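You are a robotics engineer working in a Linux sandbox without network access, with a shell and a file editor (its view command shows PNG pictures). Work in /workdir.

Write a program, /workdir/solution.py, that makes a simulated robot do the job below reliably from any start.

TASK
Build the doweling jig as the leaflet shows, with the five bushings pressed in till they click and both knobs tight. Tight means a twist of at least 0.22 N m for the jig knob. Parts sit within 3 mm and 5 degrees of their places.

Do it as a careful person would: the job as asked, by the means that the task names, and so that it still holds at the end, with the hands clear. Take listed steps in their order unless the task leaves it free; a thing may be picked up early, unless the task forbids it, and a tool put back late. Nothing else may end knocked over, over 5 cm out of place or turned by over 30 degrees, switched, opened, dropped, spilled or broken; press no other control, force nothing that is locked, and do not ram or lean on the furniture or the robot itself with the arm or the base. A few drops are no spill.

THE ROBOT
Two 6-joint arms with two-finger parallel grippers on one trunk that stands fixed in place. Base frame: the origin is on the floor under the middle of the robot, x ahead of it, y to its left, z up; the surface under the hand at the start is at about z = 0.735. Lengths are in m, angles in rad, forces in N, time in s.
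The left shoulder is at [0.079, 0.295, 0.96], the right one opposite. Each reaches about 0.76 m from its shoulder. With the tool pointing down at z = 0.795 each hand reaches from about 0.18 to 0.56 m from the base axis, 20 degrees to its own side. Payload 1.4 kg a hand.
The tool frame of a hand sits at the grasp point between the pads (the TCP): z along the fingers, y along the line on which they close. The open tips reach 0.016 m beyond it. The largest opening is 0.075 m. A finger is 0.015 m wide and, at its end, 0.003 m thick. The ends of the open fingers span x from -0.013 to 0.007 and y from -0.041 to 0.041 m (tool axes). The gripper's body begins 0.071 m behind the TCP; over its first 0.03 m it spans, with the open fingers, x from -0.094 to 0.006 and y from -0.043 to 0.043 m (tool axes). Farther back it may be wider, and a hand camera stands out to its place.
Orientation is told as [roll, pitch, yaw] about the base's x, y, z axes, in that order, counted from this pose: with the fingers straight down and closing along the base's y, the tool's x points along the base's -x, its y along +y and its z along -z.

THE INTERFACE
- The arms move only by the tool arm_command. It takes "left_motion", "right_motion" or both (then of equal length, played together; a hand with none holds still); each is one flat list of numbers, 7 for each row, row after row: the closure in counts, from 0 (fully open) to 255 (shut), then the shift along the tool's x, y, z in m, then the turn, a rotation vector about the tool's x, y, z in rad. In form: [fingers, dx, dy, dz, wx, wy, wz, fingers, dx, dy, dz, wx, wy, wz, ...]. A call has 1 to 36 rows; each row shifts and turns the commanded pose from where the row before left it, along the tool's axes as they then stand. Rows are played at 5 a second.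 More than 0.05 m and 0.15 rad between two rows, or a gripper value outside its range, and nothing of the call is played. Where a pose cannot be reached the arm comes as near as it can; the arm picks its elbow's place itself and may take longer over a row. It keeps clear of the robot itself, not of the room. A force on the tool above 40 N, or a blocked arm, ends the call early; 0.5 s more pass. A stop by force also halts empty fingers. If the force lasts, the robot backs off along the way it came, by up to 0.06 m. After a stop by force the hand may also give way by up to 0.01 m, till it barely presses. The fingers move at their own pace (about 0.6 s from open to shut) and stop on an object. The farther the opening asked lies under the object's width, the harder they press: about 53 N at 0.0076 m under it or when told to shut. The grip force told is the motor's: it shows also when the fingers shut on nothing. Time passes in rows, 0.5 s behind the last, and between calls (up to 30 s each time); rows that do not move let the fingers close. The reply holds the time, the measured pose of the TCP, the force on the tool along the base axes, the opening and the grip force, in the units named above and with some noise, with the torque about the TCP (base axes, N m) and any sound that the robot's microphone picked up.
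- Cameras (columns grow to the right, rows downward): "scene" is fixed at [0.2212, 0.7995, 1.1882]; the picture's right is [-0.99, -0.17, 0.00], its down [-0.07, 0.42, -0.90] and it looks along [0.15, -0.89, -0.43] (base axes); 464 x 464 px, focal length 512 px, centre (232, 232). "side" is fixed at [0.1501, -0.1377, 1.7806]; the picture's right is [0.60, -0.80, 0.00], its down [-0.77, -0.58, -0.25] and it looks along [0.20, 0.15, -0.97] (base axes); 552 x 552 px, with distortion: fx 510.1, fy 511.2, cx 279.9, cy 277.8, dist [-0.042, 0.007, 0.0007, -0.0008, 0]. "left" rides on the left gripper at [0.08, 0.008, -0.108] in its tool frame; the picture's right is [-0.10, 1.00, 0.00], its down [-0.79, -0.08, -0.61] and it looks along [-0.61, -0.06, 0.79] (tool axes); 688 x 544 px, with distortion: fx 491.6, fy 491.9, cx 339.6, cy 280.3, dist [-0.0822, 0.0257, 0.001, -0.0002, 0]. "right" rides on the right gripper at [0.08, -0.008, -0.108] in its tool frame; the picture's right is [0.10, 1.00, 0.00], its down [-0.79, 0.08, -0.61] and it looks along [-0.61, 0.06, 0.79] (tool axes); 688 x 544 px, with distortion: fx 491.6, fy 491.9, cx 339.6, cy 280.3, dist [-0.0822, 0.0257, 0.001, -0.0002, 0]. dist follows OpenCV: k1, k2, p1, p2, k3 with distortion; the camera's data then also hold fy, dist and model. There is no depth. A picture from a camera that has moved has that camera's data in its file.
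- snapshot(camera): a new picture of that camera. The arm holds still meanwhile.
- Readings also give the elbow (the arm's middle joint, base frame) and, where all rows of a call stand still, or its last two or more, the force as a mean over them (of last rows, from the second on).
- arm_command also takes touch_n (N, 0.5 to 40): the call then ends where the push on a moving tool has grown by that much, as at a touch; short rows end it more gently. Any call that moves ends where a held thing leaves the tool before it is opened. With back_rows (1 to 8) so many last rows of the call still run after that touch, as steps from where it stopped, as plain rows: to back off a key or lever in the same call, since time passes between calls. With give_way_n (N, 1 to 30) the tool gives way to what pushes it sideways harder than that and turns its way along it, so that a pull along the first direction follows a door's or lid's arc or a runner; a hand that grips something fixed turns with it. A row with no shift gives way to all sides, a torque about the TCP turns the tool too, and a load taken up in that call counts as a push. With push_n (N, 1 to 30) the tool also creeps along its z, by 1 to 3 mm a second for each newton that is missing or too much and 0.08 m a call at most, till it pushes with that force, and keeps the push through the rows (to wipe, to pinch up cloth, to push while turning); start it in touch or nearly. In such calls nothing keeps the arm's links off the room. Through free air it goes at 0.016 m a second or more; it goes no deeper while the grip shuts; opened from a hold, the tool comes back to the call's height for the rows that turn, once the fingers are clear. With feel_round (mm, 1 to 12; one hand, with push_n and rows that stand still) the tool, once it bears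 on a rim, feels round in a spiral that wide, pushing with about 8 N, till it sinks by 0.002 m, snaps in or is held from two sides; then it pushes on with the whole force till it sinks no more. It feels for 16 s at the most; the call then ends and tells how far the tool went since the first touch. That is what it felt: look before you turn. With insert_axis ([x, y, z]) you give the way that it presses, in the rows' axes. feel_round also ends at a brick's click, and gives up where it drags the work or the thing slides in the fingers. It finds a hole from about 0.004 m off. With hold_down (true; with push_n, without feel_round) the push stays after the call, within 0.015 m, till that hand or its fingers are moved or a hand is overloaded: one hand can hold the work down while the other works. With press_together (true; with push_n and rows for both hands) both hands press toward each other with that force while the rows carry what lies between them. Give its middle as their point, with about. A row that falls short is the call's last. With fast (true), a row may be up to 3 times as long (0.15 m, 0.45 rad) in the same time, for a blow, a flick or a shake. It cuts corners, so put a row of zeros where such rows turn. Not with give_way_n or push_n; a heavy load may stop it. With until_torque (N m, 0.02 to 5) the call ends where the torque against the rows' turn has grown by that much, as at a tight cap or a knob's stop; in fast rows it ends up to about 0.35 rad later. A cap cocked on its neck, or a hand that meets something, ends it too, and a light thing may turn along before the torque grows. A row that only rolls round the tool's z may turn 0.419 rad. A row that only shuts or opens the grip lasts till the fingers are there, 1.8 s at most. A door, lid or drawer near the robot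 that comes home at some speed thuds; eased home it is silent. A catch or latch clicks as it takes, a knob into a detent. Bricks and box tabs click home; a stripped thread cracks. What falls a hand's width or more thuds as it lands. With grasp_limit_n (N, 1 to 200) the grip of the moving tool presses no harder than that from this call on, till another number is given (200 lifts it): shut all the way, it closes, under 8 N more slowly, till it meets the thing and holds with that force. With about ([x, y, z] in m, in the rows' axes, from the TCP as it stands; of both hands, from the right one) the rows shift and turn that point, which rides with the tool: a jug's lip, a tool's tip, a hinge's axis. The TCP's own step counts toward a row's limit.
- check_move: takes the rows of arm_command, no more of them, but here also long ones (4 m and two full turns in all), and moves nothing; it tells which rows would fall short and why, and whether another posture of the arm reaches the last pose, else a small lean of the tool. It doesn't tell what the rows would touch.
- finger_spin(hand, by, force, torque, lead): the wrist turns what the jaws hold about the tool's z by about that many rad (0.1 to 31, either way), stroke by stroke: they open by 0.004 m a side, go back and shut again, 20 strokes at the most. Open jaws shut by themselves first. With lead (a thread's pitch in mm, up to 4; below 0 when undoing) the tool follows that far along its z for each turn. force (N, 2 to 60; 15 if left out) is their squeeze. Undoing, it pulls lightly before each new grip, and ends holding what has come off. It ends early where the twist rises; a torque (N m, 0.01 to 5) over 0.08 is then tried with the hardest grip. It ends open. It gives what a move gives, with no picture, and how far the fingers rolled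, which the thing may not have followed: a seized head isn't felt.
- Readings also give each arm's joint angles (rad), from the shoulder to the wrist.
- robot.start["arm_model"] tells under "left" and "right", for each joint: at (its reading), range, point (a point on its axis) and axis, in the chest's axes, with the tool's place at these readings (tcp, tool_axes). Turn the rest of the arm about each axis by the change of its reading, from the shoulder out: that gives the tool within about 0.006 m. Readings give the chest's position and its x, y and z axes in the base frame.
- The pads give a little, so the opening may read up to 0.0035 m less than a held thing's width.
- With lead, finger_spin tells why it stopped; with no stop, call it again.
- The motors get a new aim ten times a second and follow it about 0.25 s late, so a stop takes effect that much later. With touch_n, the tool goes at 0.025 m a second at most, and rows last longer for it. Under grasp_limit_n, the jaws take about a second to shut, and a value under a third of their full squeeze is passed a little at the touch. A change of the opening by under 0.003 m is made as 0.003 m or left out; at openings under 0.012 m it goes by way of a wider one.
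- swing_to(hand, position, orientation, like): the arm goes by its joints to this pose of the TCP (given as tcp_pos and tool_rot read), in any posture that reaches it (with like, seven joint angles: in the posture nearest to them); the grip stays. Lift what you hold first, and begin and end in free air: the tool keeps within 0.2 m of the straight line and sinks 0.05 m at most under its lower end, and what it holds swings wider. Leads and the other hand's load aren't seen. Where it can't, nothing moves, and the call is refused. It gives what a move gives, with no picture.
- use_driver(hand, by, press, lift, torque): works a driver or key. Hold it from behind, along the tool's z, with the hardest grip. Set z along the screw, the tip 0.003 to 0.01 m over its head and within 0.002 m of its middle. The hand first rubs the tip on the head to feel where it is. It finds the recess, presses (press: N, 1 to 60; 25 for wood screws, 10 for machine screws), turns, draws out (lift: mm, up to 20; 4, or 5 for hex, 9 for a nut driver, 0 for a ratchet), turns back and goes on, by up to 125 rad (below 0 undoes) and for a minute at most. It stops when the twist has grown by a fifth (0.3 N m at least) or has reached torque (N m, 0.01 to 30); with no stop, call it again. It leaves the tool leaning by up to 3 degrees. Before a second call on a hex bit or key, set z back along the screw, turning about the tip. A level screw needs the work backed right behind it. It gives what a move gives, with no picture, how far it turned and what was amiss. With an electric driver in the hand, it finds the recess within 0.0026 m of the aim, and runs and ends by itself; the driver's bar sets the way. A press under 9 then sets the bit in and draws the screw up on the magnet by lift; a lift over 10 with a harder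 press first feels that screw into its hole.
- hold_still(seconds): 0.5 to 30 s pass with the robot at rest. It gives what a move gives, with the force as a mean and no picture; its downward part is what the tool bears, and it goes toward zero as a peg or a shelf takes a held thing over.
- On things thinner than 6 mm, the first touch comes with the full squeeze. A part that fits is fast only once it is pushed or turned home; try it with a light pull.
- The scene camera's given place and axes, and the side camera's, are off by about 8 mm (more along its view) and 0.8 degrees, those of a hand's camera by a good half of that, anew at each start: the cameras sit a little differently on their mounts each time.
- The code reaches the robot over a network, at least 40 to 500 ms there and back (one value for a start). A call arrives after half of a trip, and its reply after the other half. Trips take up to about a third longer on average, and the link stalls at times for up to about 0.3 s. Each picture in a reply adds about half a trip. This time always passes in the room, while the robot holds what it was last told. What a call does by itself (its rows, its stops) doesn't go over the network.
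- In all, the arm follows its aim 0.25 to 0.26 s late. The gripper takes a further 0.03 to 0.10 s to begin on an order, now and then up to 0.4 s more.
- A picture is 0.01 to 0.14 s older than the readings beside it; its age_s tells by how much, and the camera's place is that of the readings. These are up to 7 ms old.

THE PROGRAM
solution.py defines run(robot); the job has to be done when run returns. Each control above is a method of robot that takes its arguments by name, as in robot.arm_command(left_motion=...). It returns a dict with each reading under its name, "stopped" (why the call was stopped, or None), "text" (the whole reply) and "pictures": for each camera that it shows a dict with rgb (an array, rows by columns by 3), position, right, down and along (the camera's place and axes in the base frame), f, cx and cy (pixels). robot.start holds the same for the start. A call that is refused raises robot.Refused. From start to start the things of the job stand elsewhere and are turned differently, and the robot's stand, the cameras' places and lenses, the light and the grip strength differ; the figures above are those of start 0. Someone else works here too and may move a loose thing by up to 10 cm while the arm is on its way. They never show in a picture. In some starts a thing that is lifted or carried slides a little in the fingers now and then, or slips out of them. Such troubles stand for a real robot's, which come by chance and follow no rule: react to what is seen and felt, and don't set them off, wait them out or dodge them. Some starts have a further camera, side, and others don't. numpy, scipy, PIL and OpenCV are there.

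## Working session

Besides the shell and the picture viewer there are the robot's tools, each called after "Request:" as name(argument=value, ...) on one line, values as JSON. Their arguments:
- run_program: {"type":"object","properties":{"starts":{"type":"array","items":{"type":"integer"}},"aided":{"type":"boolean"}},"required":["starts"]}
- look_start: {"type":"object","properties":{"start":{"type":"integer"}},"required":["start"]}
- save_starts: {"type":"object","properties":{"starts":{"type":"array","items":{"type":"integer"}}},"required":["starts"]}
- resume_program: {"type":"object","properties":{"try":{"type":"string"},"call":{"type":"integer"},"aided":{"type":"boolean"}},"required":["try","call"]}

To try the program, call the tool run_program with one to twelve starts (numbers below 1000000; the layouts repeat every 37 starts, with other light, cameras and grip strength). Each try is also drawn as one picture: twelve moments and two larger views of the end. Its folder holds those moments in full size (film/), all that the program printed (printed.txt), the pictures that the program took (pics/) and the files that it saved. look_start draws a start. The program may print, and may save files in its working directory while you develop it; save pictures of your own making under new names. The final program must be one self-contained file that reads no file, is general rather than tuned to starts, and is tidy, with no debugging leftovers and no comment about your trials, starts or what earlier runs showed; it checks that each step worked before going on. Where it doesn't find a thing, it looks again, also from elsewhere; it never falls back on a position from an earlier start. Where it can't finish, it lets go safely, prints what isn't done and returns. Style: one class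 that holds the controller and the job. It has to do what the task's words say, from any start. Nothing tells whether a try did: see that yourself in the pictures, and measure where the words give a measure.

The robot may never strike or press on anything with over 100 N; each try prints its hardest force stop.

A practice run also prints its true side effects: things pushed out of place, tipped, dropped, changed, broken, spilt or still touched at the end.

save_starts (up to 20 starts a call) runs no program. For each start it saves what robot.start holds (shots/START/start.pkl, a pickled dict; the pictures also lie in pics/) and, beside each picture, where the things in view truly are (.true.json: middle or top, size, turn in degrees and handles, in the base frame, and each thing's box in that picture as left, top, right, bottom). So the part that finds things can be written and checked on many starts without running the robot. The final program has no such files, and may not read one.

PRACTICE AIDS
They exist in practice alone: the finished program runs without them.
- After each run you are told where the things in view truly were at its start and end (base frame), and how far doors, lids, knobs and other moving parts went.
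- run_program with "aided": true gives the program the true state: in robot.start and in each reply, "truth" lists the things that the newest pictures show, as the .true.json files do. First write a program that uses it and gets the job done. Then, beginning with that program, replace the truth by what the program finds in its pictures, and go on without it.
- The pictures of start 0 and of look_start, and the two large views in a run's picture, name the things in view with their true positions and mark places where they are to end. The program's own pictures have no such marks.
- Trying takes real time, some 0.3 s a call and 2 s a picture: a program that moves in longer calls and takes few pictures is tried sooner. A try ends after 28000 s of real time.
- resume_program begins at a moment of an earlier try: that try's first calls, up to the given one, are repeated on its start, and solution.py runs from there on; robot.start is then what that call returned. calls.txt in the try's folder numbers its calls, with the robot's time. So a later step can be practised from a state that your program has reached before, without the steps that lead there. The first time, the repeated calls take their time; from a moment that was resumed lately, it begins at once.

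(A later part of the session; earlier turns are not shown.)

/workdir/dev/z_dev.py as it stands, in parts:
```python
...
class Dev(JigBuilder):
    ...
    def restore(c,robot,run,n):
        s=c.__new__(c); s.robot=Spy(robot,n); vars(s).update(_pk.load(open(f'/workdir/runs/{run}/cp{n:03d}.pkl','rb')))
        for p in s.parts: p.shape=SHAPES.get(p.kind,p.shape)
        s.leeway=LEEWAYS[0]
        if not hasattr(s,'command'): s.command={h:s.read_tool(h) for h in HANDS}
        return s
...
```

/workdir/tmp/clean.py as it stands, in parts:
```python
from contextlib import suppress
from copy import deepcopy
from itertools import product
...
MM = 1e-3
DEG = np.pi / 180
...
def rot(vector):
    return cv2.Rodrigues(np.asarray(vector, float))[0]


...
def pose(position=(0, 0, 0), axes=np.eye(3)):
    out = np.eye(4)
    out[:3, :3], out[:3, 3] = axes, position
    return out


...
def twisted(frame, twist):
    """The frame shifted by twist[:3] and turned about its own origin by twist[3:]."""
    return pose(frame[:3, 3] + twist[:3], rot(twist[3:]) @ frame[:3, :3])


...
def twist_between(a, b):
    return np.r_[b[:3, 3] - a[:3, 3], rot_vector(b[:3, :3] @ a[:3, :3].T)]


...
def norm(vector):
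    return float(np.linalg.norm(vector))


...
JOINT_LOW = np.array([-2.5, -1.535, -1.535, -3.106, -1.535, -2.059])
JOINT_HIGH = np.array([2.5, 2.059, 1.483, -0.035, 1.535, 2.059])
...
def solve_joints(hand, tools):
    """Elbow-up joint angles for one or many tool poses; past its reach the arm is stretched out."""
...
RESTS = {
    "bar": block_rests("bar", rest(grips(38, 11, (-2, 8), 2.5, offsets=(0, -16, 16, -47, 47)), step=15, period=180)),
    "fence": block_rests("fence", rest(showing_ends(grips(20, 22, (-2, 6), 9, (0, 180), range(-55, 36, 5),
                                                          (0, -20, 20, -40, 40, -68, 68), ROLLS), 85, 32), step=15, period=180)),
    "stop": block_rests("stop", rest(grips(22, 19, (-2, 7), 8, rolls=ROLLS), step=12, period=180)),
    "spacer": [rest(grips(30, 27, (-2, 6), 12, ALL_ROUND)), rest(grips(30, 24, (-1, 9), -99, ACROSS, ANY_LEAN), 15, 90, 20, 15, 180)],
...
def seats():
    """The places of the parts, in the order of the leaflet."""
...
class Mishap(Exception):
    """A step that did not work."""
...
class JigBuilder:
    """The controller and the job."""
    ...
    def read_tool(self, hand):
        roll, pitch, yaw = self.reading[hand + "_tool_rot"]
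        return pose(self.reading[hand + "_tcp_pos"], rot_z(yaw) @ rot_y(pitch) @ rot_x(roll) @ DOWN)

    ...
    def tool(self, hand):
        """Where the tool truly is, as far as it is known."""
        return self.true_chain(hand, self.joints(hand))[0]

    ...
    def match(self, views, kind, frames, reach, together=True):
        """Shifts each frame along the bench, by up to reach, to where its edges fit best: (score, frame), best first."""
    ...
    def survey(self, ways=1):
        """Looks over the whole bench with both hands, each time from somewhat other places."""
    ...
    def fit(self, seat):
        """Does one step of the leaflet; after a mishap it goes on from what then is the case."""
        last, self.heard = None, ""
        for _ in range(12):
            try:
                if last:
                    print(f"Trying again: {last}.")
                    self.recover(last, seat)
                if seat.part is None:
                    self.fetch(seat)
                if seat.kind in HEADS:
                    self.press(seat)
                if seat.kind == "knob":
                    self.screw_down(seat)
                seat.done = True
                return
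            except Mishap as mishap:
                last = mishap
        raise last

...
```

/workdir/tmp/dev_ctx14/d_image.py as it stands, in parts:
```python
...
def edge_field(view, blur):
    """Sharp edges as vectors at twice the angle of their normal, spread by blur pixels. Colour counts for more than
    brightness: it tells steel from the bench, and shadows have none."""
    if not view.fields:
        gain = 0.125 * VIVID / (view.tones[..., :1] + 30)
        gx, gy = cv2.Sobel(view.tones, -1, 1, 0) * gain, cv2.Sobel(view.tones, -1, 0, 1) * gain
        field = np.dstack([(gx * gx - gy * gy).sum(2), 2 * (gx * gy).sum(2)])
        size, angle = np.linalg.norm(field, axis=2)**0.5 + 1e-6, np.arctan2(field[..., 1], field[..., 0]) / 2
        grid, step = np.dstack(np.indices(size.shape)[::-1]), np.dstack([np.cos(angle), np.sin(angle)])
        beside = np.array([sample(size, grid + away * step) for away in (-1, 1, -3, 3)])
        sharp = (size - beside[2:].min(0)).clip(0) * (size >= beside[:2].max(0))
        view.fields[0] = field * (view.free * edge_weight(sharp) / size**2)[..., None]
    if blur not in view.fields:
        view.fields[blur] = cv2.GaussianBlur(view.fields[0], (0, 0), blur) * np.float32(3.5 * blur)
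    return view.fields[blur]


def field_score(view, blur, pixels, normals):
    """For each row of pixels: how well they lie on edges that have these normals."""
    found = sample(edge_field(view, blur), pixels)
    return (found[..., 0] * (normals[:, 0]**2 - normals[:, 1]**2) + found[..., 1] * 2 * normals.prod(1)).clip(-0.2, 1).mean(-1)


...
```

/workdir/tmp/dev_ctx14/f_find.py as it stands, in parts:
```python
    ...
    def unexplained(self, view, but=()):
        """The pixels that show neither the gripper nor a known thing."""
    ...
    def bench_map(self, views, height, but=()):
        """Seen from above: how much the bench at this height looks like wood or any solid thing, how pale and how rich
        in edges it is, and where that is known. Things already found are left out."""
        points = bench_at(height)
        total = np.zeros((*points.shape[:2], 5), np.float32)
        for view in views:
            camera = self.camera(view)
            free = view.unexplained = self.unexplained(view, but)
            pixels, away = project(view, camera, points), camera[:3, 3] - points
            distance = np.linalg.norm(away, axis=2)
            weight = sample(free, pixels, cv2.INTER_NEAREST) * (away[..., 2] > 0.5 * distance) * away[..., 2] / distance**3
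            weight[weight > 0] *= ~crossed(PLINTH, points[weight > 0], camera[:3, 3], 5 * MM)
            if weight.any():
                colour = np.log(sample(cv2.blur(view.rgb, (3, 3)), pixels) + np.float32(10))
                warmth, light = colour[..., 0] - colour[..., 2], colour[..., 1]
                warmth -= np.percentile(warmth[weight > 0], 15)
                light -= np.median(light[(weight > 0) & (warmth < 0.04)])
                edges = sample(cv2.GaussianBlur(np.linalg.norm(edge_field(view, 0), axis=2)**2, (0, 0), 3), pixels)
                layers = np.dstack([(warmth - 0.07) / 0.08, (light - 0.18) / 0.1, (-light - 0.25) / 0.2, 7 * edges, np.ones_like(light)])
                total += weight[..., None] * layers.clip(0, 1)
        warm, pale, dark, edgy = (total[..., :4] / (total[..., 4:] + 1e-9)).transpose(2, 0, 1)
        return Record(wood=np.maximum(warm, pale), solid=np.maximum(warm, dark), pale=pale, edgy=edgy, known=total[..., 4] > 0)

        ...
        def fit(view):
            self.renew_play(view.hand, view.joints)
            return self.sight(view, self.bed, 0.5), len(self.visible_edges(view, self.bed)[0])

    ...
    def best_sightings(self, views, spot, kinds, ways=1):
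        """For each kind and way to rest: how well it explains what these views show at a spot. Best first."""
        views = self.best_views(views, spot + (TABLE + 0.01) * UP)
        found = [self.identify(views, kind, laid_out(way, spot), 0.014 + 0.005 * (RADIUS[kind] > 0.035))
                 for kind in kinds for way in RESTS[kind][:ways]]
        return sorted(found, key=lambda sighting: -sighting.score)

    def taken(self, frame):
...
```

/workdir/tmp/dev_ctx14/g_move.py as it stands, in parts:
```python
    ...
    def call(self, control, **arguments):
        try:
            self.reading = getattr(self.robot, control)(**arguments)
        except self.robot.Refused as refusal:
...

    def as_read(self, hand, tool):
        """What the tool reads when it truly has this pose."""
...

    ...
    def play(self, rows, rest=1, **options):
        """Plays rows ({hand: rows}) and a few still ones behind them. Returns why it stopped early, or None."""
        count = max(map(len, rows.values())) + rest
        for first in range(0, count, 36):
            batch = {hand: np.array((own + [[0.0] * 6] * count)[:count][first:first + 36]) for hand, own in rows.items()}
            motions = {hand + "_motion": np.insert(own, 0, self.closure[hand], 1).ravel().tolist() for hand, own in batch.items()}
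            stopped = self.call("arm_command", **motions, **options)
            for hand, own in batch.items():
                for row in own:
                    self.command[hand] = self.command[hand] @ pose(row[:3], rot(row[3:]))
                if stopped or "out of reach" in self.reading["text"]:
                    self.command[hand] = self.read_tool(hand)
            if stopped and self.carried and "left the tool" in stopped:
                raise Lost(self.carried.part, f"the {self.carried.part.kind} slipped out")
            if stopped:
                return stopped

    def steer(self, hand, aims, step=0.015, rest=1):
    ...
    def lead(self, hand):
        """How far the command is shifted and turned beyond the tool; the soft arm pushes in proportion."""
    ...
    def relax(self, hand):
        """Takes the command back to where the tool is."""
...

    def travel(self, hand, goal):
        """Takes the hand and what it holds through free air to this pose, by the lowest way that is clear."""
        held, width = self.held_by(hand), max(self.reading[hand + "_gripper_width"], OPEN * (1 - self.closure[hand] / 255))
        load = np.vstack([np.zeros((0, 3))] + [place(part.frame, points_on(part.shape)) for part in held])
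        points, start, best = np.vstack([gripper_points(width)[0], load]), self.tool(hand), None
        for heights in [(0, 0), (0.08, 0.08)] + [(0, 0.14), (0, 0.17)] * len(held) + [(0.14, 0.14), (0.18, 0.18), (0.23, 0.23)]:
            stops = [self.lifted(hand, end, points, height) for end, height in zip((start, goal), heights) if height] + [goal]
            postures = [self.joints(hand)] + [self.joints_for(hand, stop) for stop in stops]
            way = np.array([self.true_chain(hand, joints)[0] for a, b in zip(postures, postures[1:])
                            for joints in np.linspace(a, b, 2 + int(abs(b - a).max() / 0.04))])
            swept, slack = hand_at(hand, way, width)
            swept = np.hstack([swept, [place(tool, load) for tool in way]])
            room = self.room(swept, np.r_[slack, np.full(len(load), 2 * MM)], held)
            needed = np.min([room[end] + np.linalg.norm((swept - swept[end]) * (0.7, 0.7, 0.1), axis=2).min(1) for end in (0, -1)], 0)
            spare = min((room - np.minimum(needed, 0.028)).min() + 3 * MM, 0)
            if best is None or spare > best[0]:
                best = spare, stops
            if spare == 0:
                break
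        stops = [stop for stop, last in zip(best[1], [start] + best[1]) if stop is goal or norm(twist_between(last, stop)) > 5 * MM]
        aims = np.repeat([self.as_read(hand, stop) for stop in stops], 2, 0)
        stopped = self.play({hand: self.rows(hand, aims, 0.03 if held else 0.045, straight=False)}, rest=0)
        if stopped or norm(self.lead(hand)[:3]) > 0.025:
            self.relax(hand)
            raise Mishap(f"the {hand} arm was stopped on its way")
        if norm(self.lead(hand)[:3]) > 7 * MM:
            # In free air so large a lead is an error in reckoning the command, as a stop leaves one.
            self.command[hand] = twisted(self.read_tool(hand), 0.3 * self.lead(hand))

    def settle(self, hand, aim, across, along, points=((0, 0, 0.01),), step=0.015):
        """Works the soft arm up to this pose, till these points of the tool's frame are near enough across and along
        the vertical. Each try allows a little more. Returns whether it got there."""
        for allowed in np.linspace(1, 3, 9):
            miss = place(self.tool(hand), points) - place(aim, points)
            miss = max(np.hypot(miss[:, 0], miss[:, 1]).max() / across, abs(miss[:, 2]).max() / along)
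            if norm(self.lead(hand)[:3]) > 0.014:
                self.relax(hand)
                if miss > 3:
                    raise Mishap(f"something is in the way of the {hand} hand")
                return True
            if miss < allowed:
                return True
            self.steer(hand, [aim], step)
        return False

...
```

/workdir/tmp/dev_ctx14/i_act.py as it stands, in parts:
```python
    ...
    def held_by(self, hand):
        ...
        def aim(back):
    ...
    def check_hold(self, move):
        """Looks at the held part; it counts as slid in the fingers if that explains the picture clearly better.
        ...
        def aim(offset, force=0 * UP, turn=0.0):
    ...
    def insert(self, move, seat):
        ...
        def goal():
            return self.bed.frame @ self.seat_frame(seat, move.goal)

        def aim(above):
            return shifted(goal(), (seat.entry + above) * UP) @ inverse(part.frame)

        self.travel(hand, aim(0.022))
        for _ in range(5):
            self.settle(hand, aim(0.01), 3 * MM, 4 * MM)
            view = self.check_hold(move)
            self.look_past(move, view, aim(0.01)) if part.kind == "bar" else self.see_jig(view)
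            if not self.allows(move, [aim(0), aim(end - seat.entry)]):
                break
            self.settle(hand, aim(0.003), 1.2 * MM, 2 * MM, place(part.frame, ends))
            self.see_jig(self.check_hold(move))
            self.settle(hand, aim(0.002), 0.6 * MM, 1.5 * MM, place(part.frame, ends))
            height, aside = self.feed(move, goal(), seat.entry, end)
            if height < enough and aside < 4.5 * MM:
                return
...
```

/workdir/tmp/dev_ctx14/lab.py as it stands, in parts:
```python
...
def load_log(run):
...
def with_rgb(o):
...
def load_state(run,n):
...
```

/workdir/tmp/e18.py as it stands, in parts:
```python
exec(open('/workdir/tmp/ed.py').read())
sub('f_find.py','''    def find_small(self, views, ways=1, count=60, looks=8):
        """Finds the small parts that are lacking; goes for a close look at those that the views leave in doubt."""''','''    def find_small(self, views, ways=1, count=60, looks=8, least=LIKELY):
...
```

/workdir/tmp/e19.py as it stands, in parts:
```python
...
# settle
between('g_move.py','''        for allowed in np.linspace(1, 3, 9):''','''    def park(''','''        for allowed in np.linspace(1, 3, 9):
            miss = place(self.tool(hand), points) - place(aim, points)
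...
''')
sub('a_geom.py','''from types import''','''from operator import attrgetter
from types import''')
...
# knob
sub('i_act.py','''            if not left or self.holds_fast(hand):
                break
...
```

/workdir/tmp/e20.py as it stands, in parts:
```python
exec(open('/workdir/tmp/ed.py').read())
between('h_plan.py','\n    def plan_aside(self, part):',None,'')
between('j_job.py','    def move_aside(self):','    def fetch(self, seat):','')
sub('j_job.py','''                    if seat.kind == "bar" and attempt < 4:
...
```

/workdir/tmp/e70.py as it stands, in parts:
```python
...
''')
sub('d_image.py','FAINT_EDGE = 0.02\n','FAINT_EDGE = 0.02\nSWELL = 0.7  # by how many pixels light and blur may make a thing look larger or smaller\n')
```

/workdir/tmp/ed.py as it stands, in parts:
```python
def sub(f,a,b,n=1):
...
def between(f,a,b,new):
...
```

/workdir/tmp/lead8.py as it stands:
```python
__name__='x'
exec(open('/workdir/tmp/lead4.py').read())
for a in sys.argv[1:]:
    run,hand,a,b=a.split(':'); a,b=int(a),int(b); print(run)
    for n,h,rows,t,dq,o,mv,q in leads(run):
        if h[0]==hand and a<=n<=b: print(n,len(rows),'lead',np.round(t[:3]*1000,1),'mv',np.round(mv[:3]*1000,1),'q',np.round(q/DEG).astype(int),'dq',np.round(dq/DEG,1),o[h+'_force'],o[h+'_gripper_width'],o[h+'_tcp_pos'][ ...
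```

View /workdir/runs/030_start1023/film.png

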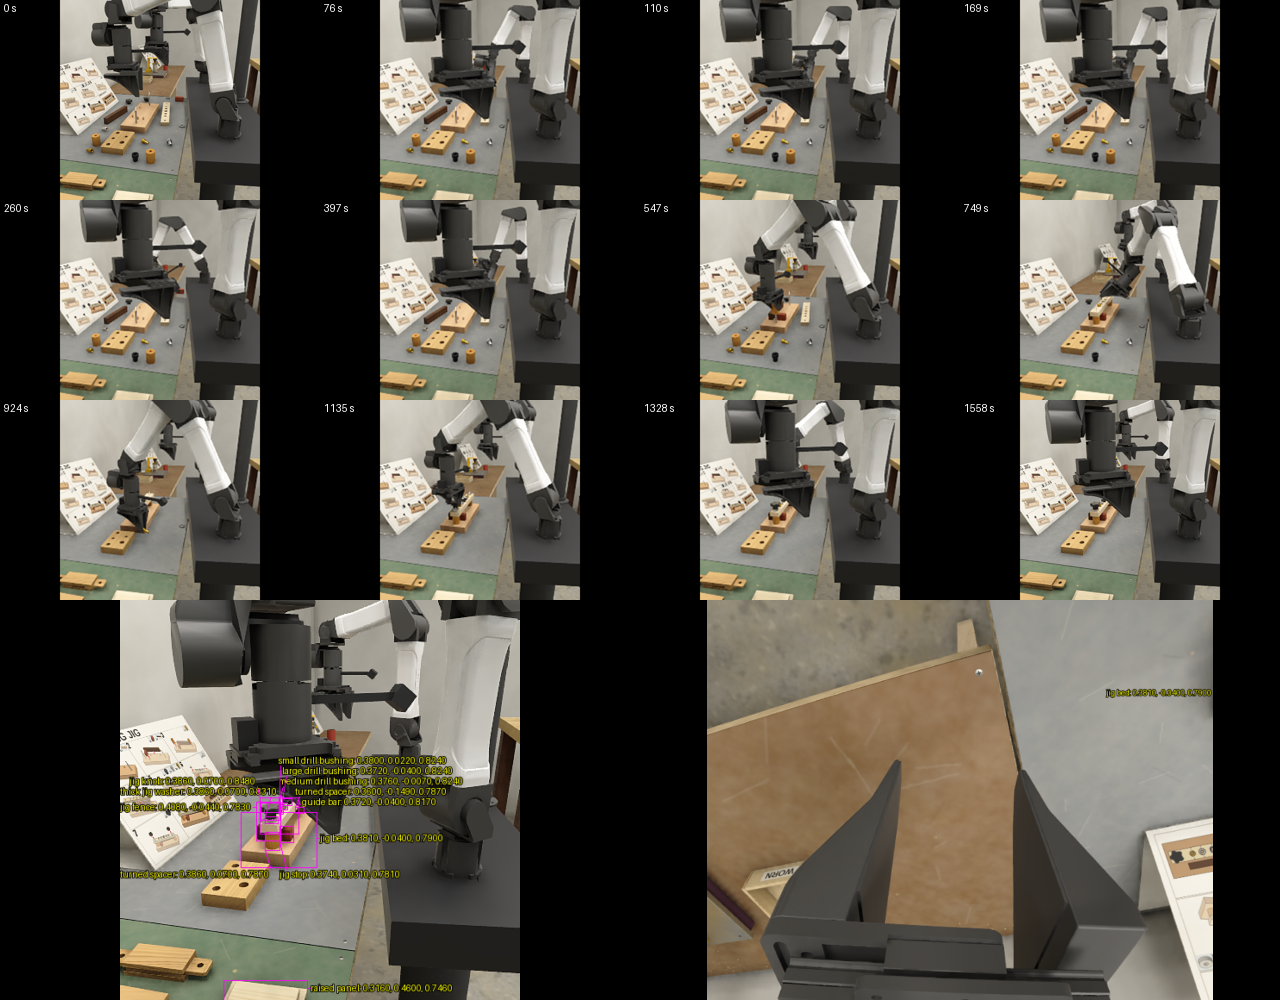

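```bash
cd /workdir; export OMP_NUM_THREADS=1; cat dev/[a-m]_*.py > solution.py; rm -rf tmp/dev_030; cp -r dev tmp/dev_030; grep -v "sight \(bed\|spacer\)" runs/030_start1023/notes.txt | sed -n '18,95p' | cut -c1-210
```

```text
[18 19s] plan stop right cost 1.8 stage False lean 30>30 roll 0 aslant 0 0s
[22 57s]   sight stop 0.96 in tool [ 0.3   0.43 -0.36] [-0.16  0.07 -0.06]
[22 57s]   refind stop 1.13 
[27 63s]   picked stop width 21.6/22 61.0
[28 65s]   ! arm_command None ['right hand out of reach, approached as far as the arm can: row 6 (row 6: joint 4 at its end (1 is at the shoulder); short by 0.015 m and 0.0 rad)']
[30 70s]   ! arm_command None ['right hand out of reach, approached as far as the arm can: row 15 (row 15: joint 6 at its end (1 is at the shoulder); short by 0.005 m and 0.035 rad)']
[31 71s]   ! arm_command None ['right hand out of reach, approached as far as the arm can: row 1 (row 1: joint 6 at its end (1 is at the shoulder); short by 0.014 m and 0.105 rad)']
[32 72s]   ! arm_command None ['right hand out of reach, approached as far as the arm can: row 1 (row 1: joint 6 at its end (1 is at the shoulder); short by 0.015 m and 0.105 rad)']
[33 73s]   ! arm_command None ['right hand out of reach, approached as far as the arm can: row 1 (row 1: joint 6 at its end (1 is at the shoulder); short by 0.014 m and 0.105 rad)']
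[34 74s]   ! arm_command None ['right hand out of reach, approached as far as the arm can: row 1 (row 1: joint 6 at its end (1 is at the shoulder); short by 0.013 m and 0.105 rad)']
[35 74s]   ! arm_command None ['right hand out of reach, approached as far as the arm can: row 1 (row 1: joint 6 at its end (1 is at the shoulder); short by 0.016 m and 0.105 rad)']
[36 75s]   ! arm_command None ['right hand out of reach, approached as far as the arm can: row 1 (row 1: joint 6 at its end (1 is at the shoulder); short by 0.014 m and 0.105 rad)']
[37 76s]   ! arm_command None ['right hand out of reach, approached as far as the arm can: row 1 (row 1: joint 6 at its end (1 is at the shoulder); short by 0.014 m and 0.105 rad)']
[38 77s]   ! arm_command None ['right hand out of reach, approached as far as the arm can: row 1 (row 1: joint 6 at its end (1 is at the shoulder); short by 0.014 m and 0.105 rad)']
[39 77s]   sight stop 0.97 in tool [ 0.1  -0.09 -0.44] [-0.04 -0.16  0.13]
[40 78s]   ! arm_command None ['right hand out of reach, approached as far as the arm can: row 1 (row 1: joint 6 at its end (1 is at the shoulder); short by 0.015 m and 0.105 rad)']
[41 79s]   ! arm_command None ['right hand out of reach, approached as far as the arm can: row 1 (row 1: joint 6 at its end (1 is at the shoulder); short by 0.015 m and 0.105 rad)']
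[42 80s]   ! arm_command None ['right hand out of reach, approached as far as the arm can: row 1 (row 1: joint 6 at its end (1 is at the shoulder); short by 0.014 m and 0.105 rad)']
[43 80s]   ! arm_command None ['right hand out of reach, approached as far as the arm can: row 1 (row 1: joint 6 at its end (1 is at the shoulder); short by 0.016 m and 0.105 rad)']
[44 81s]   ! arm_command None ['right hand out of reach, approached as far as the arm can: row 1 (row 1: joint 6 at its end (1 is at the shoulder); short by 0.014 m and 0.105 rad)']
[45 82s]   ! arm_command None ['right hand out of reach, approached as far as the arm can: row 1 (row 1: joint 6 at its end (1 is at the shoulder); short by 0.016 m and 0.105 rad)']
[46 83s]   ! arm_command None ['right hand out of reach, approached as far as the arm can: row 1 (row 1: joint 6 at its end (1 is at the shoulder); short by 0.014 m and 0.105 rad)']
[47 84s]   ! arm_command None ['right hand out of reach, approached as far as the arm can: row 1 (row 1: joint 6 at its end (1 is at the shoulder); short by 0.015 m and 0.105 rad)']
[48 84s]   ! arm_command None ['right hand out of reach, approached as far as the arm can: row 1 (row 1: joint 6 at its end (1 is at the shoulder); short by 0.015 m and 0.105 rad)']
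[49 84s]   sight stop 0.91 in tool [ 0.06  0.12 -0.04] [-0.09  0.38  0.09]
[50 86s]   ! arm_command None ['right hand out of reach, approached as far as the arm can: row 1 (row 1: joint 6 at its end (1 is at the shoulder); short by 0.015 m and 0.105 rad)']
[51 86s]   ! arm_command None ['right hand out of reach, approached as far as the arm can: row 1 (row 1: joint 6 at its end (1 is at the shoulder); short by 0.015 m and 0.105 rad)']
[52 87s]   ! arm_command None ['right hand out of reach, approached as far as the arm can: row 1 (row 1: joint 6 at its end (1 is at the shoulder); short by 0.014 m and 0.105 rad)']
[53 88s]   ! arm_command None ['right hand out of reach, approached as far as the arm can: row 1 (row 1: joint 6 at its end (1 is at the shoulder); short by 0.014 m and 0.105 rad)']
[54 89s]   ! arm_command None ['right hand out of reach, approached as far as the arm can: row 1 (row 1: joint 6 at its end (1 is at the shoulder); short by 0.015 m and 0.105 rad)']
[55 90s]   ! arm_command None ['right hand out of reach, approached as far as the arm can: row 1 (row 1: joint 6 at its end (1 is at the shoulder); short by 0.015 m and 0.105 rad)']
[56 90s]   ! arm_command None ['right hand out of reach, approached as far as the arm can: row 1 (row 1: joint 6 at its end (1 is at the shoulder); short by 0.016 m and 0.105 rad)']
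[57 91s]   ! arm_command None ['right hand out of reach, approached as far as the arm can: row 1 (row 1: joint 6 at its end (1 is at the shoulder); short by 0.015 m and 0.105 rad)']
[58 92s]   ! arm_command None ['right hand out of reach, approached as far as the arm can: row 1 (row 1: joint 6 at its end (1 is at the shoulder); short by 0.014 m and 0.105 rad)']
[59 93s]   ! arm_command None ['right hand out of reach, approached as far as the arm can: row 1 (row 1: joint 6 at its end (1 is at the shoulder); short by 0.022 m and 0.14 rad)']
[60 94s]   ! arm_command None ['right hand out of reach, approached as far as the arm can: row 1 (row 1: joint 6 at its end (1 is at the shoulder); short by 0.019 m and 0.14 rad)']
[61 94s]   ! arm_command None ['right hand out of reach, approached as far as the arm can: row 1 (row 1: joint 6 at its end (1 is at the shoulder); short by 0.021 m and 0.14 rad)']
[62 95s]   ! arm_command None ['right hand out of reach, approached as far as the arm can: row 1 (row 1: joint 6 at its end (1 is at the shoulder); short by 0.021 m and 0.14 rad)']
[63 96s]   ! arm_command None ['right hand out of reach, approached as far as the arm can: row 1 (row 1: joint 6 at its end (1 is at the shoulder); short by 0.021 m and 0.14 rad)']
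[64 97s]   ! arm_command None ['right hand out of reach, approached as far as the arm can: row 1 (row 1: joint 6 at its end (1 is at the shoulder); short by 0.02 m and 0.14 rad)']
[65 98s]   ! arm_command None ['right hand out of reach, approached as far as the arm can: row 1 (row 1: joint 6 at its end (1 is at the shoulder); short by 0.021 m and 0.14 rad)']
[65 98s]   feed 7 calls from [ -81.58 -182.58   55.77] [ 3.18 -2.5  80.95] to [ -78.98 -184.95   55.49] [-1.8, 1.2, 0.0] 
[65 98s]    track stop bias [0. 0.] S(-80.6,-182.9)57.3 S(-79.8,-183.2)57.3 S(-79.8,-183.3)57.3 S(-79.8,-183.3)57.3 S(-79.6,-183.6)57.3 S(-79.1,-184.2)57.6 S(-79.0,-184.9)57.2
[67 100s]   ! arm_command None ['right hand out of reach, approached as far as the arm can: row 1 (row 1: joint 6 at its end (1 is at the shoulder); short by 0.008 m and 0.052 rad)']
[68 100s]   ! arm_command None ['right hand out of reach, approached as far as the arm can: row 1 (row 1: joint 6 at its end (1 is at the shoulder); short by 0.015 m and 0.105 rad)']
[69 101s]   ! arm_command None ['right hand out of reach, approached as far as the arm can: row 1 (row 1: joint 6 at its end (1 is at the shoulder); short by 0.015 m and 0.105 rad)']
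[70 102s]   ! arm_command None ['right hand out of reach, approached as far as the arm can: row 1 (row 1: joint 6 at its end (1 is at the shoulder); short by 0.016 m and 0.105 rad)']
[71 103s]   ! arm_command None ['right hand out of reach, approached as far as the arm can: row 1 (row 1: joint 6 at its end (1 is at the shoulder); short by 0.015 m and 0.105 rad)']
[72 104s]   ! arm_command None ['right hand out of reach, approached as far as the arm can: row 1 (row 1: joint 6 at its end (1 is at the shoulder); short by 0.015 m and 0.105 rad)']
[73 104s]   ! arm_command None ['right hand out of reach, approached as far as the arm can: row 1 (row 1: joint 6 at its end (1 is at the shoulder); short by 0.015 m and 0.105 rad)']
[74 105s]   ! arm_command None ['right hand out of reach, approached as far as the arm can: row 1 (row 1: joint 6 at its end (1 is at the shoulder); short by 0.015 m and 0.105 rad)']
[75 106s]   ! arm_command None ['right hand out of reach, approached as far as the arm can: row 1 (row 1: joint 6 at its end (1 is at the shoulder); short by 0.016 m and 0.105 rad)']
[76 107s]   ! arm_command None ['right hand out of reach, approached as far as the arm can: row 1 (row 1: joint 6 at its end (1 is at the shoulder); short by 0.016 m and 0.105 rad)']
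[77 107s]   sight stop 0.97 in tool [ 0.06  0.17 -0.15] [ 0.09  0.2  -0.15]
[78 108s]   ! arm_command None ['right hand out of reach, approached as far as the arm can: row 1 (row 1: joint 6 at its end (1 is at the shoulder); short by 0.014 m and 0.105 rad)']
[79 109s]   ! arm_command None ['right hand out of reach, approached as far as the arm can: row 1 (row 1: joint 6 at its end (1 is at the shoulder); short by 0.016 m and 0.105 rad)']
[80 110s]   ! arm_command None ['right hand out of reach, approached as far as the arm can: row 1 (row 1: joint 6 at its end (1 is at the shoulder); short by 0.015 m and 0.087 rad)']
[81 110s]   ! arm_command None ['right hand out of reach, approached as far as the arm can: row 1 (row 1: joint 6 at its end (1 is at the shoulder); short by 0.015 m and 0.087 rad)']
[82 111s]   ! arm_command None ['right hand out of reach, approached as far as the arm can: row 1 (row 1: joint 6 at its end (1 is at the shoulder); short by 0.015 m and 0.087 rad)']
[83 112s]   ! arm_command None ['right hand out of reach, approached as far as the arm can: row 1 (row 1: joint 6 at its end (1 is at the shoulder); short by 0.014 m and 0.087 rad)']
[84 113s]   ! arm_command None ['right hand out of reach, approached as far as the arm can: row 1 (row 1: joint 6 at its end (1 is at the shoulder); short by 0.014 m and 0.087 rad)']
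[85 114s]   ! arm_command None ['right hand out of reach, approached as far as the arm can: row 1 (row 1: joint 6 at its end (1 is at the shoulder); short by 0.014 m and 0.087 rad)']
[86 114s]   ! arm_command None ['right hand out of reach, approached as far as the arm can: row 1 (row 1: joint 6 at its end (1 is at the shoulder); short by 0.015 m and 0.087 rad)']
[87 114s]   sight stop 0.96 in tool [ 0.06  0.18 -0.14] [ 0.11  0.17 -0.14]
[88 116s]   ! arm_command None ['right hand out of reach, approached as far as the arm can: row 1 (row 1: joint 6 at its end (1 is at the shoulder); short by 0.015 m and 0.087 rad)']
[89 116s]   ! arm_command None ['right hand out of reach, approached as far as the arm can: row 1 (row 1: joint 6 at its end (1 is at the shoulder); short by 0.014 m and 0.087 rad)']
[90 117s]   ! arm_command None ['right hand out of reach, approached as far as the arm can: row 1 (row 1: joint 6 at its end (1 is at the shoulder); short by 0.015 m and 0.087 rad)']
[91 118s]   ! arm_command None ['right hand out of reach, approached as far as the arm can: row 1 (row 1: joint 6 at its end (1 is at the shoulder); short by 0.012 m and 0.087 rad)']
[92 119s]   ! arm_command None ['right hand out of reach, approached as far as the arm can: row 1 (row 1: joint 6 at its end (1 is at the shoulder); short by 0.015 m and 0.087 rad)']
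[93 120s]   ! arm_command None ['right hand out of reach, approached as far as the arm can: row 1 (row 1: joint 6 at its end (1 is at the shoulder); short by 0.015 m and 0.087 rad)']
[94 120s]   ! arm_command None ['right hand out of reach, approached as far as the arm can: row 1 (row 1: joint 6 at its end (1 is at the shoulder); short by 0.015 m and 0.087 rad)']
[95 121s]   ! arm_command None ['right hand out of reach, approached as far as the arm can: row 1 (row 1: joint 6 at its end (1 is at the shoulder); short by 0.015 m and 0.087 rad)']
[96 122s]   ! arm_command None ['right hand out of reach, approached as far as the arm can: row 1 (row 1: joint 6 at its end (1 is at the shoulder); short by 0.015 m and 0.087 rad)']
[97 123s]   ! arm_command None ['right hand out of reach, approached as far as the arm can: row 1 (row 1: joint 6 at its end (1 is at the shoulder); short by 0.02 m and 0.14 rad)']
[98 124s]   ! arm_command None ['right hand out of reach, approached as far as the arm can: row 1 (row 1: joint 6 at its end (1 is at the shoulder); short by 0.023 m and 0.14 rad)']
[99 124s]   ! arm_command None ['right hand out of reach, approached as far as the arm can: row 1 (row 1: joint 6 at its end (1 is at the shoulder); short by 0.02 m and 0.14 rad)']
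[100 125s]   ! arm_command None ['right hand out of reach, approached as far as the arm can: row 1 (row 1: joint 6 at its end (1 is at the shoulder); short by 0.021 m and 0.14 rad)']
[101 126s]   ! arm_command None ['right hand out of reach, approached as far as the arm can: row 1 (row 1: joint 6 at its end (1 is at the shoulder); short by 0.022 m and 0.14 rad)']
```

```bash
cd /workdir; export OMP_NUM_THREADS=1; cat > tmp/mem.py <<'E'
import resource,sys
exec(open('/workdir/dev/lab.py').read())
def rss(): return resource.getrusage(resource.RUSAGE_SELF).ru_maxrss//1024
print('base',rss())
L=load_log(sys.argv[1])
class R:
    Refused=KeyError
    def __init__(s): s.start=with_rgb(L[0][3]); s.i=0
    def __getattr__(s,name):
        def f(**kw):
            s.i+=1; assert L[s.i][1]==name,(s.i,name); return with_rgb(L[s.i][3])
        return f
del L[60:]
J=JigBuilder(R()); t=time.time(); print('log',rss())
for name in 'fit_camera','find_bed','find_large','find_small':
    def wrap_(f,name=name):
        def g(*a,**k):
            r=f(*a,**k); print(name,rss(),round(time.time()-t)); return r
        return g
    setattr(J,name,wrap_(getattr(J,name)))
try: J.survey()
except AssertionError as e: print('log ended',e,rss())
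for p in J.parts: print(p.kind,np.round(p.frame[:2,3]*1000,1),end='; ')
E
timeout 200 python3 tmp/mem.py 030_start1020
```

```text
base 87
log 97
fit_camera 230 2
find_bed 264 9
fit_camera 264 10
find_bed 264 16
find_large 289 26
find_small 405 72
bed [ 474.5 -191.8]; leaflet [ 724.1 -213.3]; bar [ 355.7 -177.6]; holder [483.8  53.5]; fence [ 576.3 -223.9]; large bushing [ 628.  -278.6]; small bushing [542.1  -5.9]; stop [ 591.2 -370.9]; spacer [601.6  64. ]; spacer [583.1 -55.3]; small bushing [424.1 150.9]; knob [ 273.  -350.6]; washer [ 469.3 -402. ]; medium bushing [326.7  80.8]; washer [ 333.5 -373.4]; knob [ 383.1 -438.7]; medium bushing [296.3  -1.9]; 
```

```bash
cd /workdir; export OMP_NUM_THREADS=1; python3 tmp/lead8.py 030_start1023:r:26:32 | cut -c1-200; grep -n "plan \|MISHAP\|picked\|checkpoint" runs/030_start1023/notes.txt | head -16 | cut -c1-150; grep -c "out of reach" runs/030_*/notes.txt; cat > tmp/k40.py <<'E'
__name__='x'
exec(open('/workdir/dev/lab.py').read())
L=load_log('030_start1023')
J,view=load_state('030_start1023',22)
J.reading=L[28][3]; here=J.read_tool('right')
for n in 29,30:
    rows=np.reshape(L[n][2]['right_motion'],(-1,7))[:,1:]
    for i,r in enumerate(rows):
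        here=here@pose(r[:3],rot(r[3:]))
        if i%3==0 or i==len(rows)-1: print(n,i,here[:3,3]*1000,np.round(solve_joints('right',here)/DEG))
print(JOINT_LOW/DEG,JOINT_HIGH/DEG)
E
python3 tmp/k40.py
```

```text
030_start1023
26 2 lead [-0.4 -0.1 -1.2] mv [-0.4  0.4 -0.7] q [ -6  38  37 -45   0  -5] dq [-0.2  0.2  0.1 -0.4  0.1  0. ] [-0.2, 0.4, 0.8] 0.0216 0.761 
27 3 lead [0.5 0.2 1.6] mv [-0.4 -0.1 50.6] q [ -6  28  37 -34   0  -5] dq [-0.1 -0.4 -0.1  0.3  0.1  0. ] [0.8, 0.2, -2.4] 0.0216 0.8116 
28 36 lead [153.9 327.7 -45.2] mv [ -2.4   1.  139. ] q [-6  9 25 -3  0 -5] dq [ 68.7  14.8 -10.6 -47.1 -29.  116.7] [-2.4, -0.1, -0.4] 0.0216 0.9506 ['right hand out of reach, approached as far as th
29 4 lead [ 0.1 -2.5 -4.9] mv [-19.4 -15.4 -68.6] q [-10  13  38 -20  -2  -1] dq [-0.3  1.3  0.1 -0.9 -0.5  0.5] [0.3, 0.7, 1.4] 0.0216 0.882 
30 29 lead [ 91.4 172.7 -32. ] mv [100.7 183.5 -35.7] q [  11   -2   63  -73   29 -117] dq [ 50.8  39.7 -46.6   5.6 -57.4 231. ] [0.2, 0.1, 0.3] 0.0216 0.8463 ['right hand out of reach, approached as 
31 15 lead [ 91.3 174.8 -27.2] mv [0.  0.4 0.1] q [  11   -2   63  -73   29 -117] dq [ 51.   39.7 -48.1   7.6 -57.7 230.5] [0.5, -0.3, -0.4] 0.0216 0.8464 ['right hand out of reach, approached as far 
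32 15 lead [ 90.7 174.9 -27.4] mv [ 0.6 -0.1  0.2] q [  11   -2   63  -73   29 -118] dq [ 50.9  39.9 -48.2   7.8 -57.6 231.1] [-0.1, -0.2, 0.7] 0.0216 0.8466 ['right hand out of reach, approached as f
17:[18 19s] == checkpoint stop
18:[18 19s] plan stop right cost 1.8 stage False lean 30>30 roll 0 aslant 0 0s
21:[27 63s]   picked stop width 21.6/22 61.0
227:[218 219s] MISHAP the stop would not go to its place
231:[230 234s] plan stop right cost 3.6 stage False lean 5>5 roll 0 aslant 0 0s
249:[247 248s]   picked stop width 30.4/22 0.1
250:[247 248s] MISHAP the hand did not get to the stop
252:[249 250s] plan stop right cost 3.7 stage False lean 35>35 roll 0 aslant 0 0s
255:[258 260s]   picked stop width 21.4/22 59.7
463:[450 416s] MISHAP the stop would not go to its place
467:[462 431s] plan stop right cost 2.7 stage [ 0.32 -0.29] lean 30>30 roll 0 aslant 0 3s
470:[470 442s]   picked stop width 21.6/22 60.0
474:[480 452s] plan stop right cost 0.6 stage False lean 20>20 roll 0 aslant 0 0s
477:[490 466s]   picked stop width 21.2/22 60.1
486:[508 486s] == checkpoint fence
487:[508 486s] plan fence right cost 0.8 stage False lean 25>25 roll 0 aslant 0 3s
runs/030_start1000/notes.txt:0
runs/030_start1008/notes.txt:38
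runs/030_start1010/notes.txt:0
runs/030_start1020/notes.txt:0
runs/030_start1021/notes.txt:0
runs/030_start1022/notes.txt:1
runs/030_start1023/notes.txt:369
runs/030_start1024/notes.txt:0
runs/030_start1025/notes.txt:0
runs/030_start1030/notes.txt:0
runs/030_start1031/notes.txt:0
runs/030_start1032/notes.txt:0
29 0 [ 190.51 -318.16  926.69] [-7. 10. 29. -9. -1. -3.]
29 3 [ 178.38 -328.51  877.08] [-10.  14.  38. -21.  -3.  -1.]
30 0 [ 185.24 -315.7   874.84] [-10.  15.  37. -21.   1.  -6.]
30 3 [ 205.82 -277.27  868.12] [-10.  16.  37. -24.  10. -23.]
30 6 [ 226.39 -238.83  861.39] [ -8.  14.  41. -31.  20. -42.]
30 9 [ 246.97 -200.4   854.67] [ -4.   9.  48. -43.  27. -66.]
30 12 [ 267.54 -161.97  847.94] [  4.   2.  58. -62.  30. -98.]
30 15 [ 288.11 -123.54  841.21] [  18.   -3.   66.  -82.   24. -134.]
30 18 [308.69 -85.11 834.49] [  35.    1.   67.  -97.    8. -168.]
30 21 [329.26 -46.68 827.76] [ 49.  11.  58. -99.  -8. 164.]
30 24 [349.84  -8.25 821.04] [ 57.  23.  41. -87. -21. 138.]
30 27 [370.41  30.19 814.31] [ 61.  38.  16. -67. -29. 114.]
30 28 [370.41  30.19 814.31] [ 61.  38.  16. -67. -29. 114.]
[-143.24  -87.95  -87.95 -177.96  -87.95 -117.97] [143.24 117.97  84.97  -2.01  87.95 117.97]
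```

```bash
cd /workdir; export OMP_NUM_THREADS=1; cat > tmp/e21.py <<'E'
exec(open('/workdir/tmp/ed.py').read())
sub('g_move.py','''        """Plays rows ({hand: rows}) and a few still ones behind them. Returns why it stopped early, or None."""''',
'''        """Plays rows ({hand: rows}) and a few still ones behind them, as far as they are in reach. Returns why it was stopped, or None."""''')
sub('g_move.py','''            stopped = self.call("arm_command", **motions, **options)
''','''            stopped = self.call("arm_command", **motions, **options)
            ended = stopped or "out of reach" in self.reading["text"]
''')
sub('g_move.py','''                if stopped or "out of reach" in self.reading["text"]:
''','''                if ended:
''')
sub('g_move.py','''            if stopped:
                return stopped
''','''            if ended:
                return stopped
''')
sub('g_move.py','''    def travel(self, hand, goal):
        """Takes the hand and what it holds through free air to this pose, by the lowest way that is clear."""
''','''    def route(self, hand, goal):
        """The poses by way of which the hand and what it holds get to the goal: the lowest way that is clear."""
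''')
between('g_move.py','        stops = [stop for stop, last in zip(best[1]','    def settle(self','''        return [stop for stop, last in zip(best[1], [start] + best[1]) if stop is goal or norm(twist_between(last, stop)) > 5 * MM]

    def travel(self, hand, goal):
        """Takes the hand through free air to this pose; where the arm falls short on the way, it sets out anew from there."""
        for _ in range(3):
            aims = np.repeat([self.as_read(hand, stop) for stop in self.route(hand, goal)], 2, 0)
            stopped = self.play({hand: self.rows(hand, aims, 0.03 if self.held_by(hand) else 0.045, straight=False)}, rest=0)
            if stopped or norm(self.lead(hand)[:3]) > 0.025:
                self.relax(hand)
                raise Mishap(f"the {hand} arm was stopped on its way")
            if norm(self.lead(hand)[:3]) > 7 * MM:
                # In free air so large a lead is an error in reckoning the command, as a stop leaves one.
                self.command[hand] = twisted(self.read_tool(hand), 0.3 * self.lead(hand))
            miss = twist_between(self.tool(hand), goal)
            if norm(miss[:3]) < 0.04 and norm(miss[3:]) < 0.3:
                return

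''')
sub('i_act.py','''            self.settle(hand, aim(0.01), 3 * MM, 4 * MM)
            view = self.check_hold(move)
''','''            arrived = self.settle(hand, aim(0.01), 3 * MM, 4 * MM)
            view = self.check_hold(move)
            if not arrived:
                break
''')
sub('d_image.py','np.indices(size.shape)[::-1]','np.indices(size.shape, np.float32)[::-1]')
sub('d_image.py','''def field_score(view,''','''def drop_blurred(views):
    """Frees the memory of the blurred edge fields, which are quickly made again."""
    for view in views:
        view.fields = {blur: field for blur, field in view.fields.items() if not blur}


def field_score(view,''')
sub('f_find.py','''                 for kind in kinds for way in RESTS[kind][:ways]]
''','''                 for kind in kinds for way in RESTS[kind][:ways]]
        drop_blurred(views)
''')
sub('f_find.py','''        for view in views:
            view.unexplained = self.unexplained(view)
        self.span''','''        for view in views:
            view.unexplained = self.unexplained(view)
        drop_blurred(views)
        self.span''')
sub('f_find.py','''        for view in views:
            view.fields = {}

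    def best_views''','''        for view in views:
            view.fields = {}

    def best_views''')
E
python3 tmp/e21.py; cat > dev/x_res.py <<'E'
def run(robot):
    import traceback
    J=Dev.restore(robot,'030_start1023',18)
    try:
        for seat in J.seats[:1]: J.fit(seat)
    except Exception: print(traceback.format_exc()[-700:])
E
./mk.sh x_res; timeout 200 python3 tmp/mem.py 030_start1020; grep -B1 -A3 "feed .* calls from" runs/0{27,30}_*/notes.txt | grep "feed " | awk -F'from' '{print $2}' | python3 -c "
import sys,re
for l in sys.stdin:
    v=[float(x) for x in re.findall(r'-?\d+\.?\d*',l.split(']')[0])]
    if abs(v[0])>6 or abs(v[1])>6: print(v)
" | head -20
```

```text
base 87
log 97
fit_camera 224 2
find_bed 266 8
fit_camera 266 9
find_bed 266 15
find_large 273 23
find_small 274 66
bed [ 474.5 -191.8]; leaflet [ 724.1 -213.3]; bar [ 355.7 -177.6]; holder [483.8  53.5]; fence [ 576.3 -223.9]; large bushing [ 628.  -278.6]; small bushing [542.1  -5.9]; stop [ 591.2 -370.9]; spacer [601.6  64. ]; spacer [583.1 -55.3]; small bushing [424.1 150.9]; knob [ 273.  -350.6]; washer [ 469.3 -402. ]; medium bushing [326.7  80.8]; washer [ 333.5 -373.4]; knob [ 383.1 -438.7]; medium bushing [296.3  -1.9]; [-81.58, -182.58, 55.77]
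[-67.41, -197.09, 53.7]
[-60.13, -208.3, 51.64]
[-54.42, -219.84, 50.19]
[-50.91, -230.45, 49.81]
[-90.59, -178.17, 52.82]
[-76.07, -193.29, 50.31]
[-67.7, -205.9, 48.53]
[-62.11, -218.7, 48.31]
[-59.65, -229.06, 47.67]
```

Request:
resume_program(try="030_start1023", call=18, aided=false)

```text
start 1023: the program ran to its end; ended at 77 s after 36 calls; force stops 0; side effects: none; picture: runs/031_start1023/film.png
truly, at the start (base frame, m): jig bed middle [0.382, -0.04, 0.79], turned -97.0 degrees; jig fence middle [0.514, -0.051, 0.751], turned 72.0 degrees; jig stop middle [0.203, -0.31, 0.749], turned 80.0 degrees; guide bar middle [0.27, -0.104, 0.745], turned -88.0 degrees; turned spacer middle [0.514, 0.199, 0.755], turned 108.0 degrees; thick jig washer middle [0.275, -0.355, 0.739], turned 107.0 degrees; turned spacer middle [0.293, 0.283, 0.755], turned 79.0 degrees; thick jig washer middle [0.189, 0.027, 0.739], turned -44.0 degrees; small drill bushing middle [0.33, 0.177, 0.743], turned 159.0 degrees; medium drill bushing middle [0.523, 0.089, 0.744], turned -22.0 degrees; large drill bushing middle [0.345, 0.284, 0.748], turned -134.0 degrees; medium drill bushing middle [0.236, 0.177, 0.744], turned 107.0 degrees; small drill bushing middle [0.521, 0.248, 0.743], turned -28.0 degrees; jig knob middle [0.401, -0.296, 0.748], turned -165.0 degrees; jig knob middle [0.5, -0.245, 0.748], turned 120.0 degrees; bushing holder middle [0.428, 0.193, 0.748], turned -97.0 degrees
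truly, at the end (base frame, m): jig bed middle [0.382, -0.04, 0.79], turned -97.0 degrees; jig fence middle [0.514, -0.051, 0.751], turned 72.0 degrees; jig stop middle [0.375, 0.031, 0.781], turned -96.0 degrees; guide bar middle [0.27, -0.104, 0.745], turned -88.0 degrees; turned spacer middle [0.514, 0.199, 0.755], turned 108.0 degrees; thick jig washer middle [0.275, -0.355, 0.739], turned 107.0 degrees; turned spacer middle [0.293, 0.283, 0.755], turned 79.0 degrees; thick jig washer middle [0.189, 0.027, 0.739], turned -44.0 degrees; small drill bushing middle [0.33, 0.177, 0.743], turned 159.0 degrees; medium drill bushing middle [0.523, 0.089, 0.744], turned -22.0 degrees; large drill bushing middle [0.345, 0.284, 0.748], turned -134.0 degrees; medium drill bushing middle [0.236, 0.177, 0.744], turned 107.0 degrees; small drill bushing middle [0.521, 0.248, 0.743], turned -28.0 degrees; jig knob middle [0.401, -0.296, 0.748], turned -165.0 degrees; jig knob middle [0.5, -0.245, 0.748], turned 120.0 degrees; bushing holder middle [0.428, 0.193, 0.748], turned -97.0 degrees
```

```bash
cd /workdir; export OMP_NUM_THREADS=1; cat > tmp/e22.py <<'E'
exec(open('/workdir/tmp/ed.py').read())
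sub('a_geom.py','from contextlib import suppress\n','''"""Builds the doweling jig in the leaflet's order: stop, fence, spacers, bar, bushings, washers, knobs.

The hand cameras find the parts by fitting the edges of their known shapes. One filter holds the poses of the parts
and the errors of both arms, and each picture corrects it. Every part is looked at before it is taken, in the fingers
and at its place; bushings are pressed till they click, knobs are turned till they are felt to be tight.
"""

from contextlib import suppress
''')
sub('j_job.py','''            except Mishap as mishap:
                last = mishap''','''            except (Mishap, np.linalg.LinAlgError) as mishap:
                last = mishap''')
sub('j_job.py','''        except Mishap as mishap:
            print(f"Stopped''','''        except (Mishap, np.linalg.LinAlgError) as mishap:
            print(f"Stopped''')
E
python3 tmp/e22.py; cat dev/[a-m]_*.py > tmp/clean.py; awk 'length>135{print FILENAME": "FNR": "$0}' dev/[a-m]_*.py; python3 - <<'E'
s=open('/workdir/tmp/clean.py').read()
import re
L=s.split('\n')
for i,l in enumerate(L):
    if l!=l.rstrip(): print('trail',i+1)
    if i>2 and not L[i-1] and not L[i-2] and (not l or l.startswith(' ')) and i<len(L)-1: print('blank',i+1,L[i+1][:60])
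    if re.match(r'(def|class) ',l) and (L[i-1] or L[i-2]): print('def spacing',i+1,l)
E
grep -n "^class \|open(\|pickle\|truth\|print(" tmp/clean.py
```

```text
dev/f_find.py: 32:                 layers = np.dstack([(warmth - 0.07) / 0.08, (light - 0.18) / 0.1, (-light - 0.25) / 0.2, 7 * edges, np.ones_like(light)])
dev/f_find.py: 95:             found.append(((score.max() if together else np.max(scores, 1).sum()) / total, shifted(frame, np.r_[shifts[score.argmax()], 0])))
dev/f_find.py: 127:                 score, frame = self.match(views, kind, [twisted(frame, np.r_[np.zeros(5), turn]) for turn in turns], 2.5 * MM, False)[0]
dev/g_move.py: 47:         """Plays rows ({hand: rows}) and a few still ones behind them, as far as they are in reach. Returns why it was stopped, or None."""
dev/g_move.py: 166:         tools = np.concatenate([facing(spot, ALL_ROUND, range(-45, 31, 15)) @ pose((0, 0, -away)) for away in (distance, distance + 0.04)])
dev/h_plan.py: 82:                 best = Record(**{name: values[index] for name, values in vars(grip).items()}, part=part, hand=hand, goal=goal, stage=None)
dev/h_plan.py: 103:         tools, frames = poking(range(-60, 31, 15), (0, -20, 20, -38, 38, -48, 48, -56, 56)), np.array([shifted(part.frame, PUSH * way) for way in ways])
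dev/h_plan.py: 107:             if (way[0] > 0 or middle[0] > 0.26) and self.room(np.array([body + share * PUSH * way for share in (0.5, 1)]), MM, [part]).min() > 0:
dev/i_act.py: 8:         """Fits a part that should lie before the hand anew, if enough of it is in view. Raises a Mishap unless it lies about as was believed."""
dev/i_act.py: 75:             if self.settle(hand, shifted(first, 0.025 * UP), 2 * MM, 4 * MM) and self.settle(hand, first, 1.5 * MM, 1.5 * MM, step=5 * MM):
dev/i_act.py: 153:                 aims += [aim(height * UP + share * SWEEP * way, push + 0.3 * norm(push) * way, turn) for share in np.linspace(-1, 1, 5)]
dev/i_act.py: 417:             back = [shifted(turned(hold, np.zeros(3), -a), self.where(part)[:3, 3]) for a in np.linspace(went, 0, 2 + int(went / 0.3))[1:]]
757:class Mishap(Exception):
761:class Lost(Mishap):
769:class JigBuilder:
2092:                    print(f"Trying again: {last}.")
2112:            print(f"Stopped: {mishap}.")
2120:        print("Not done: " + ", ".join(undone) + "." if undone else "The jig is built.")
```

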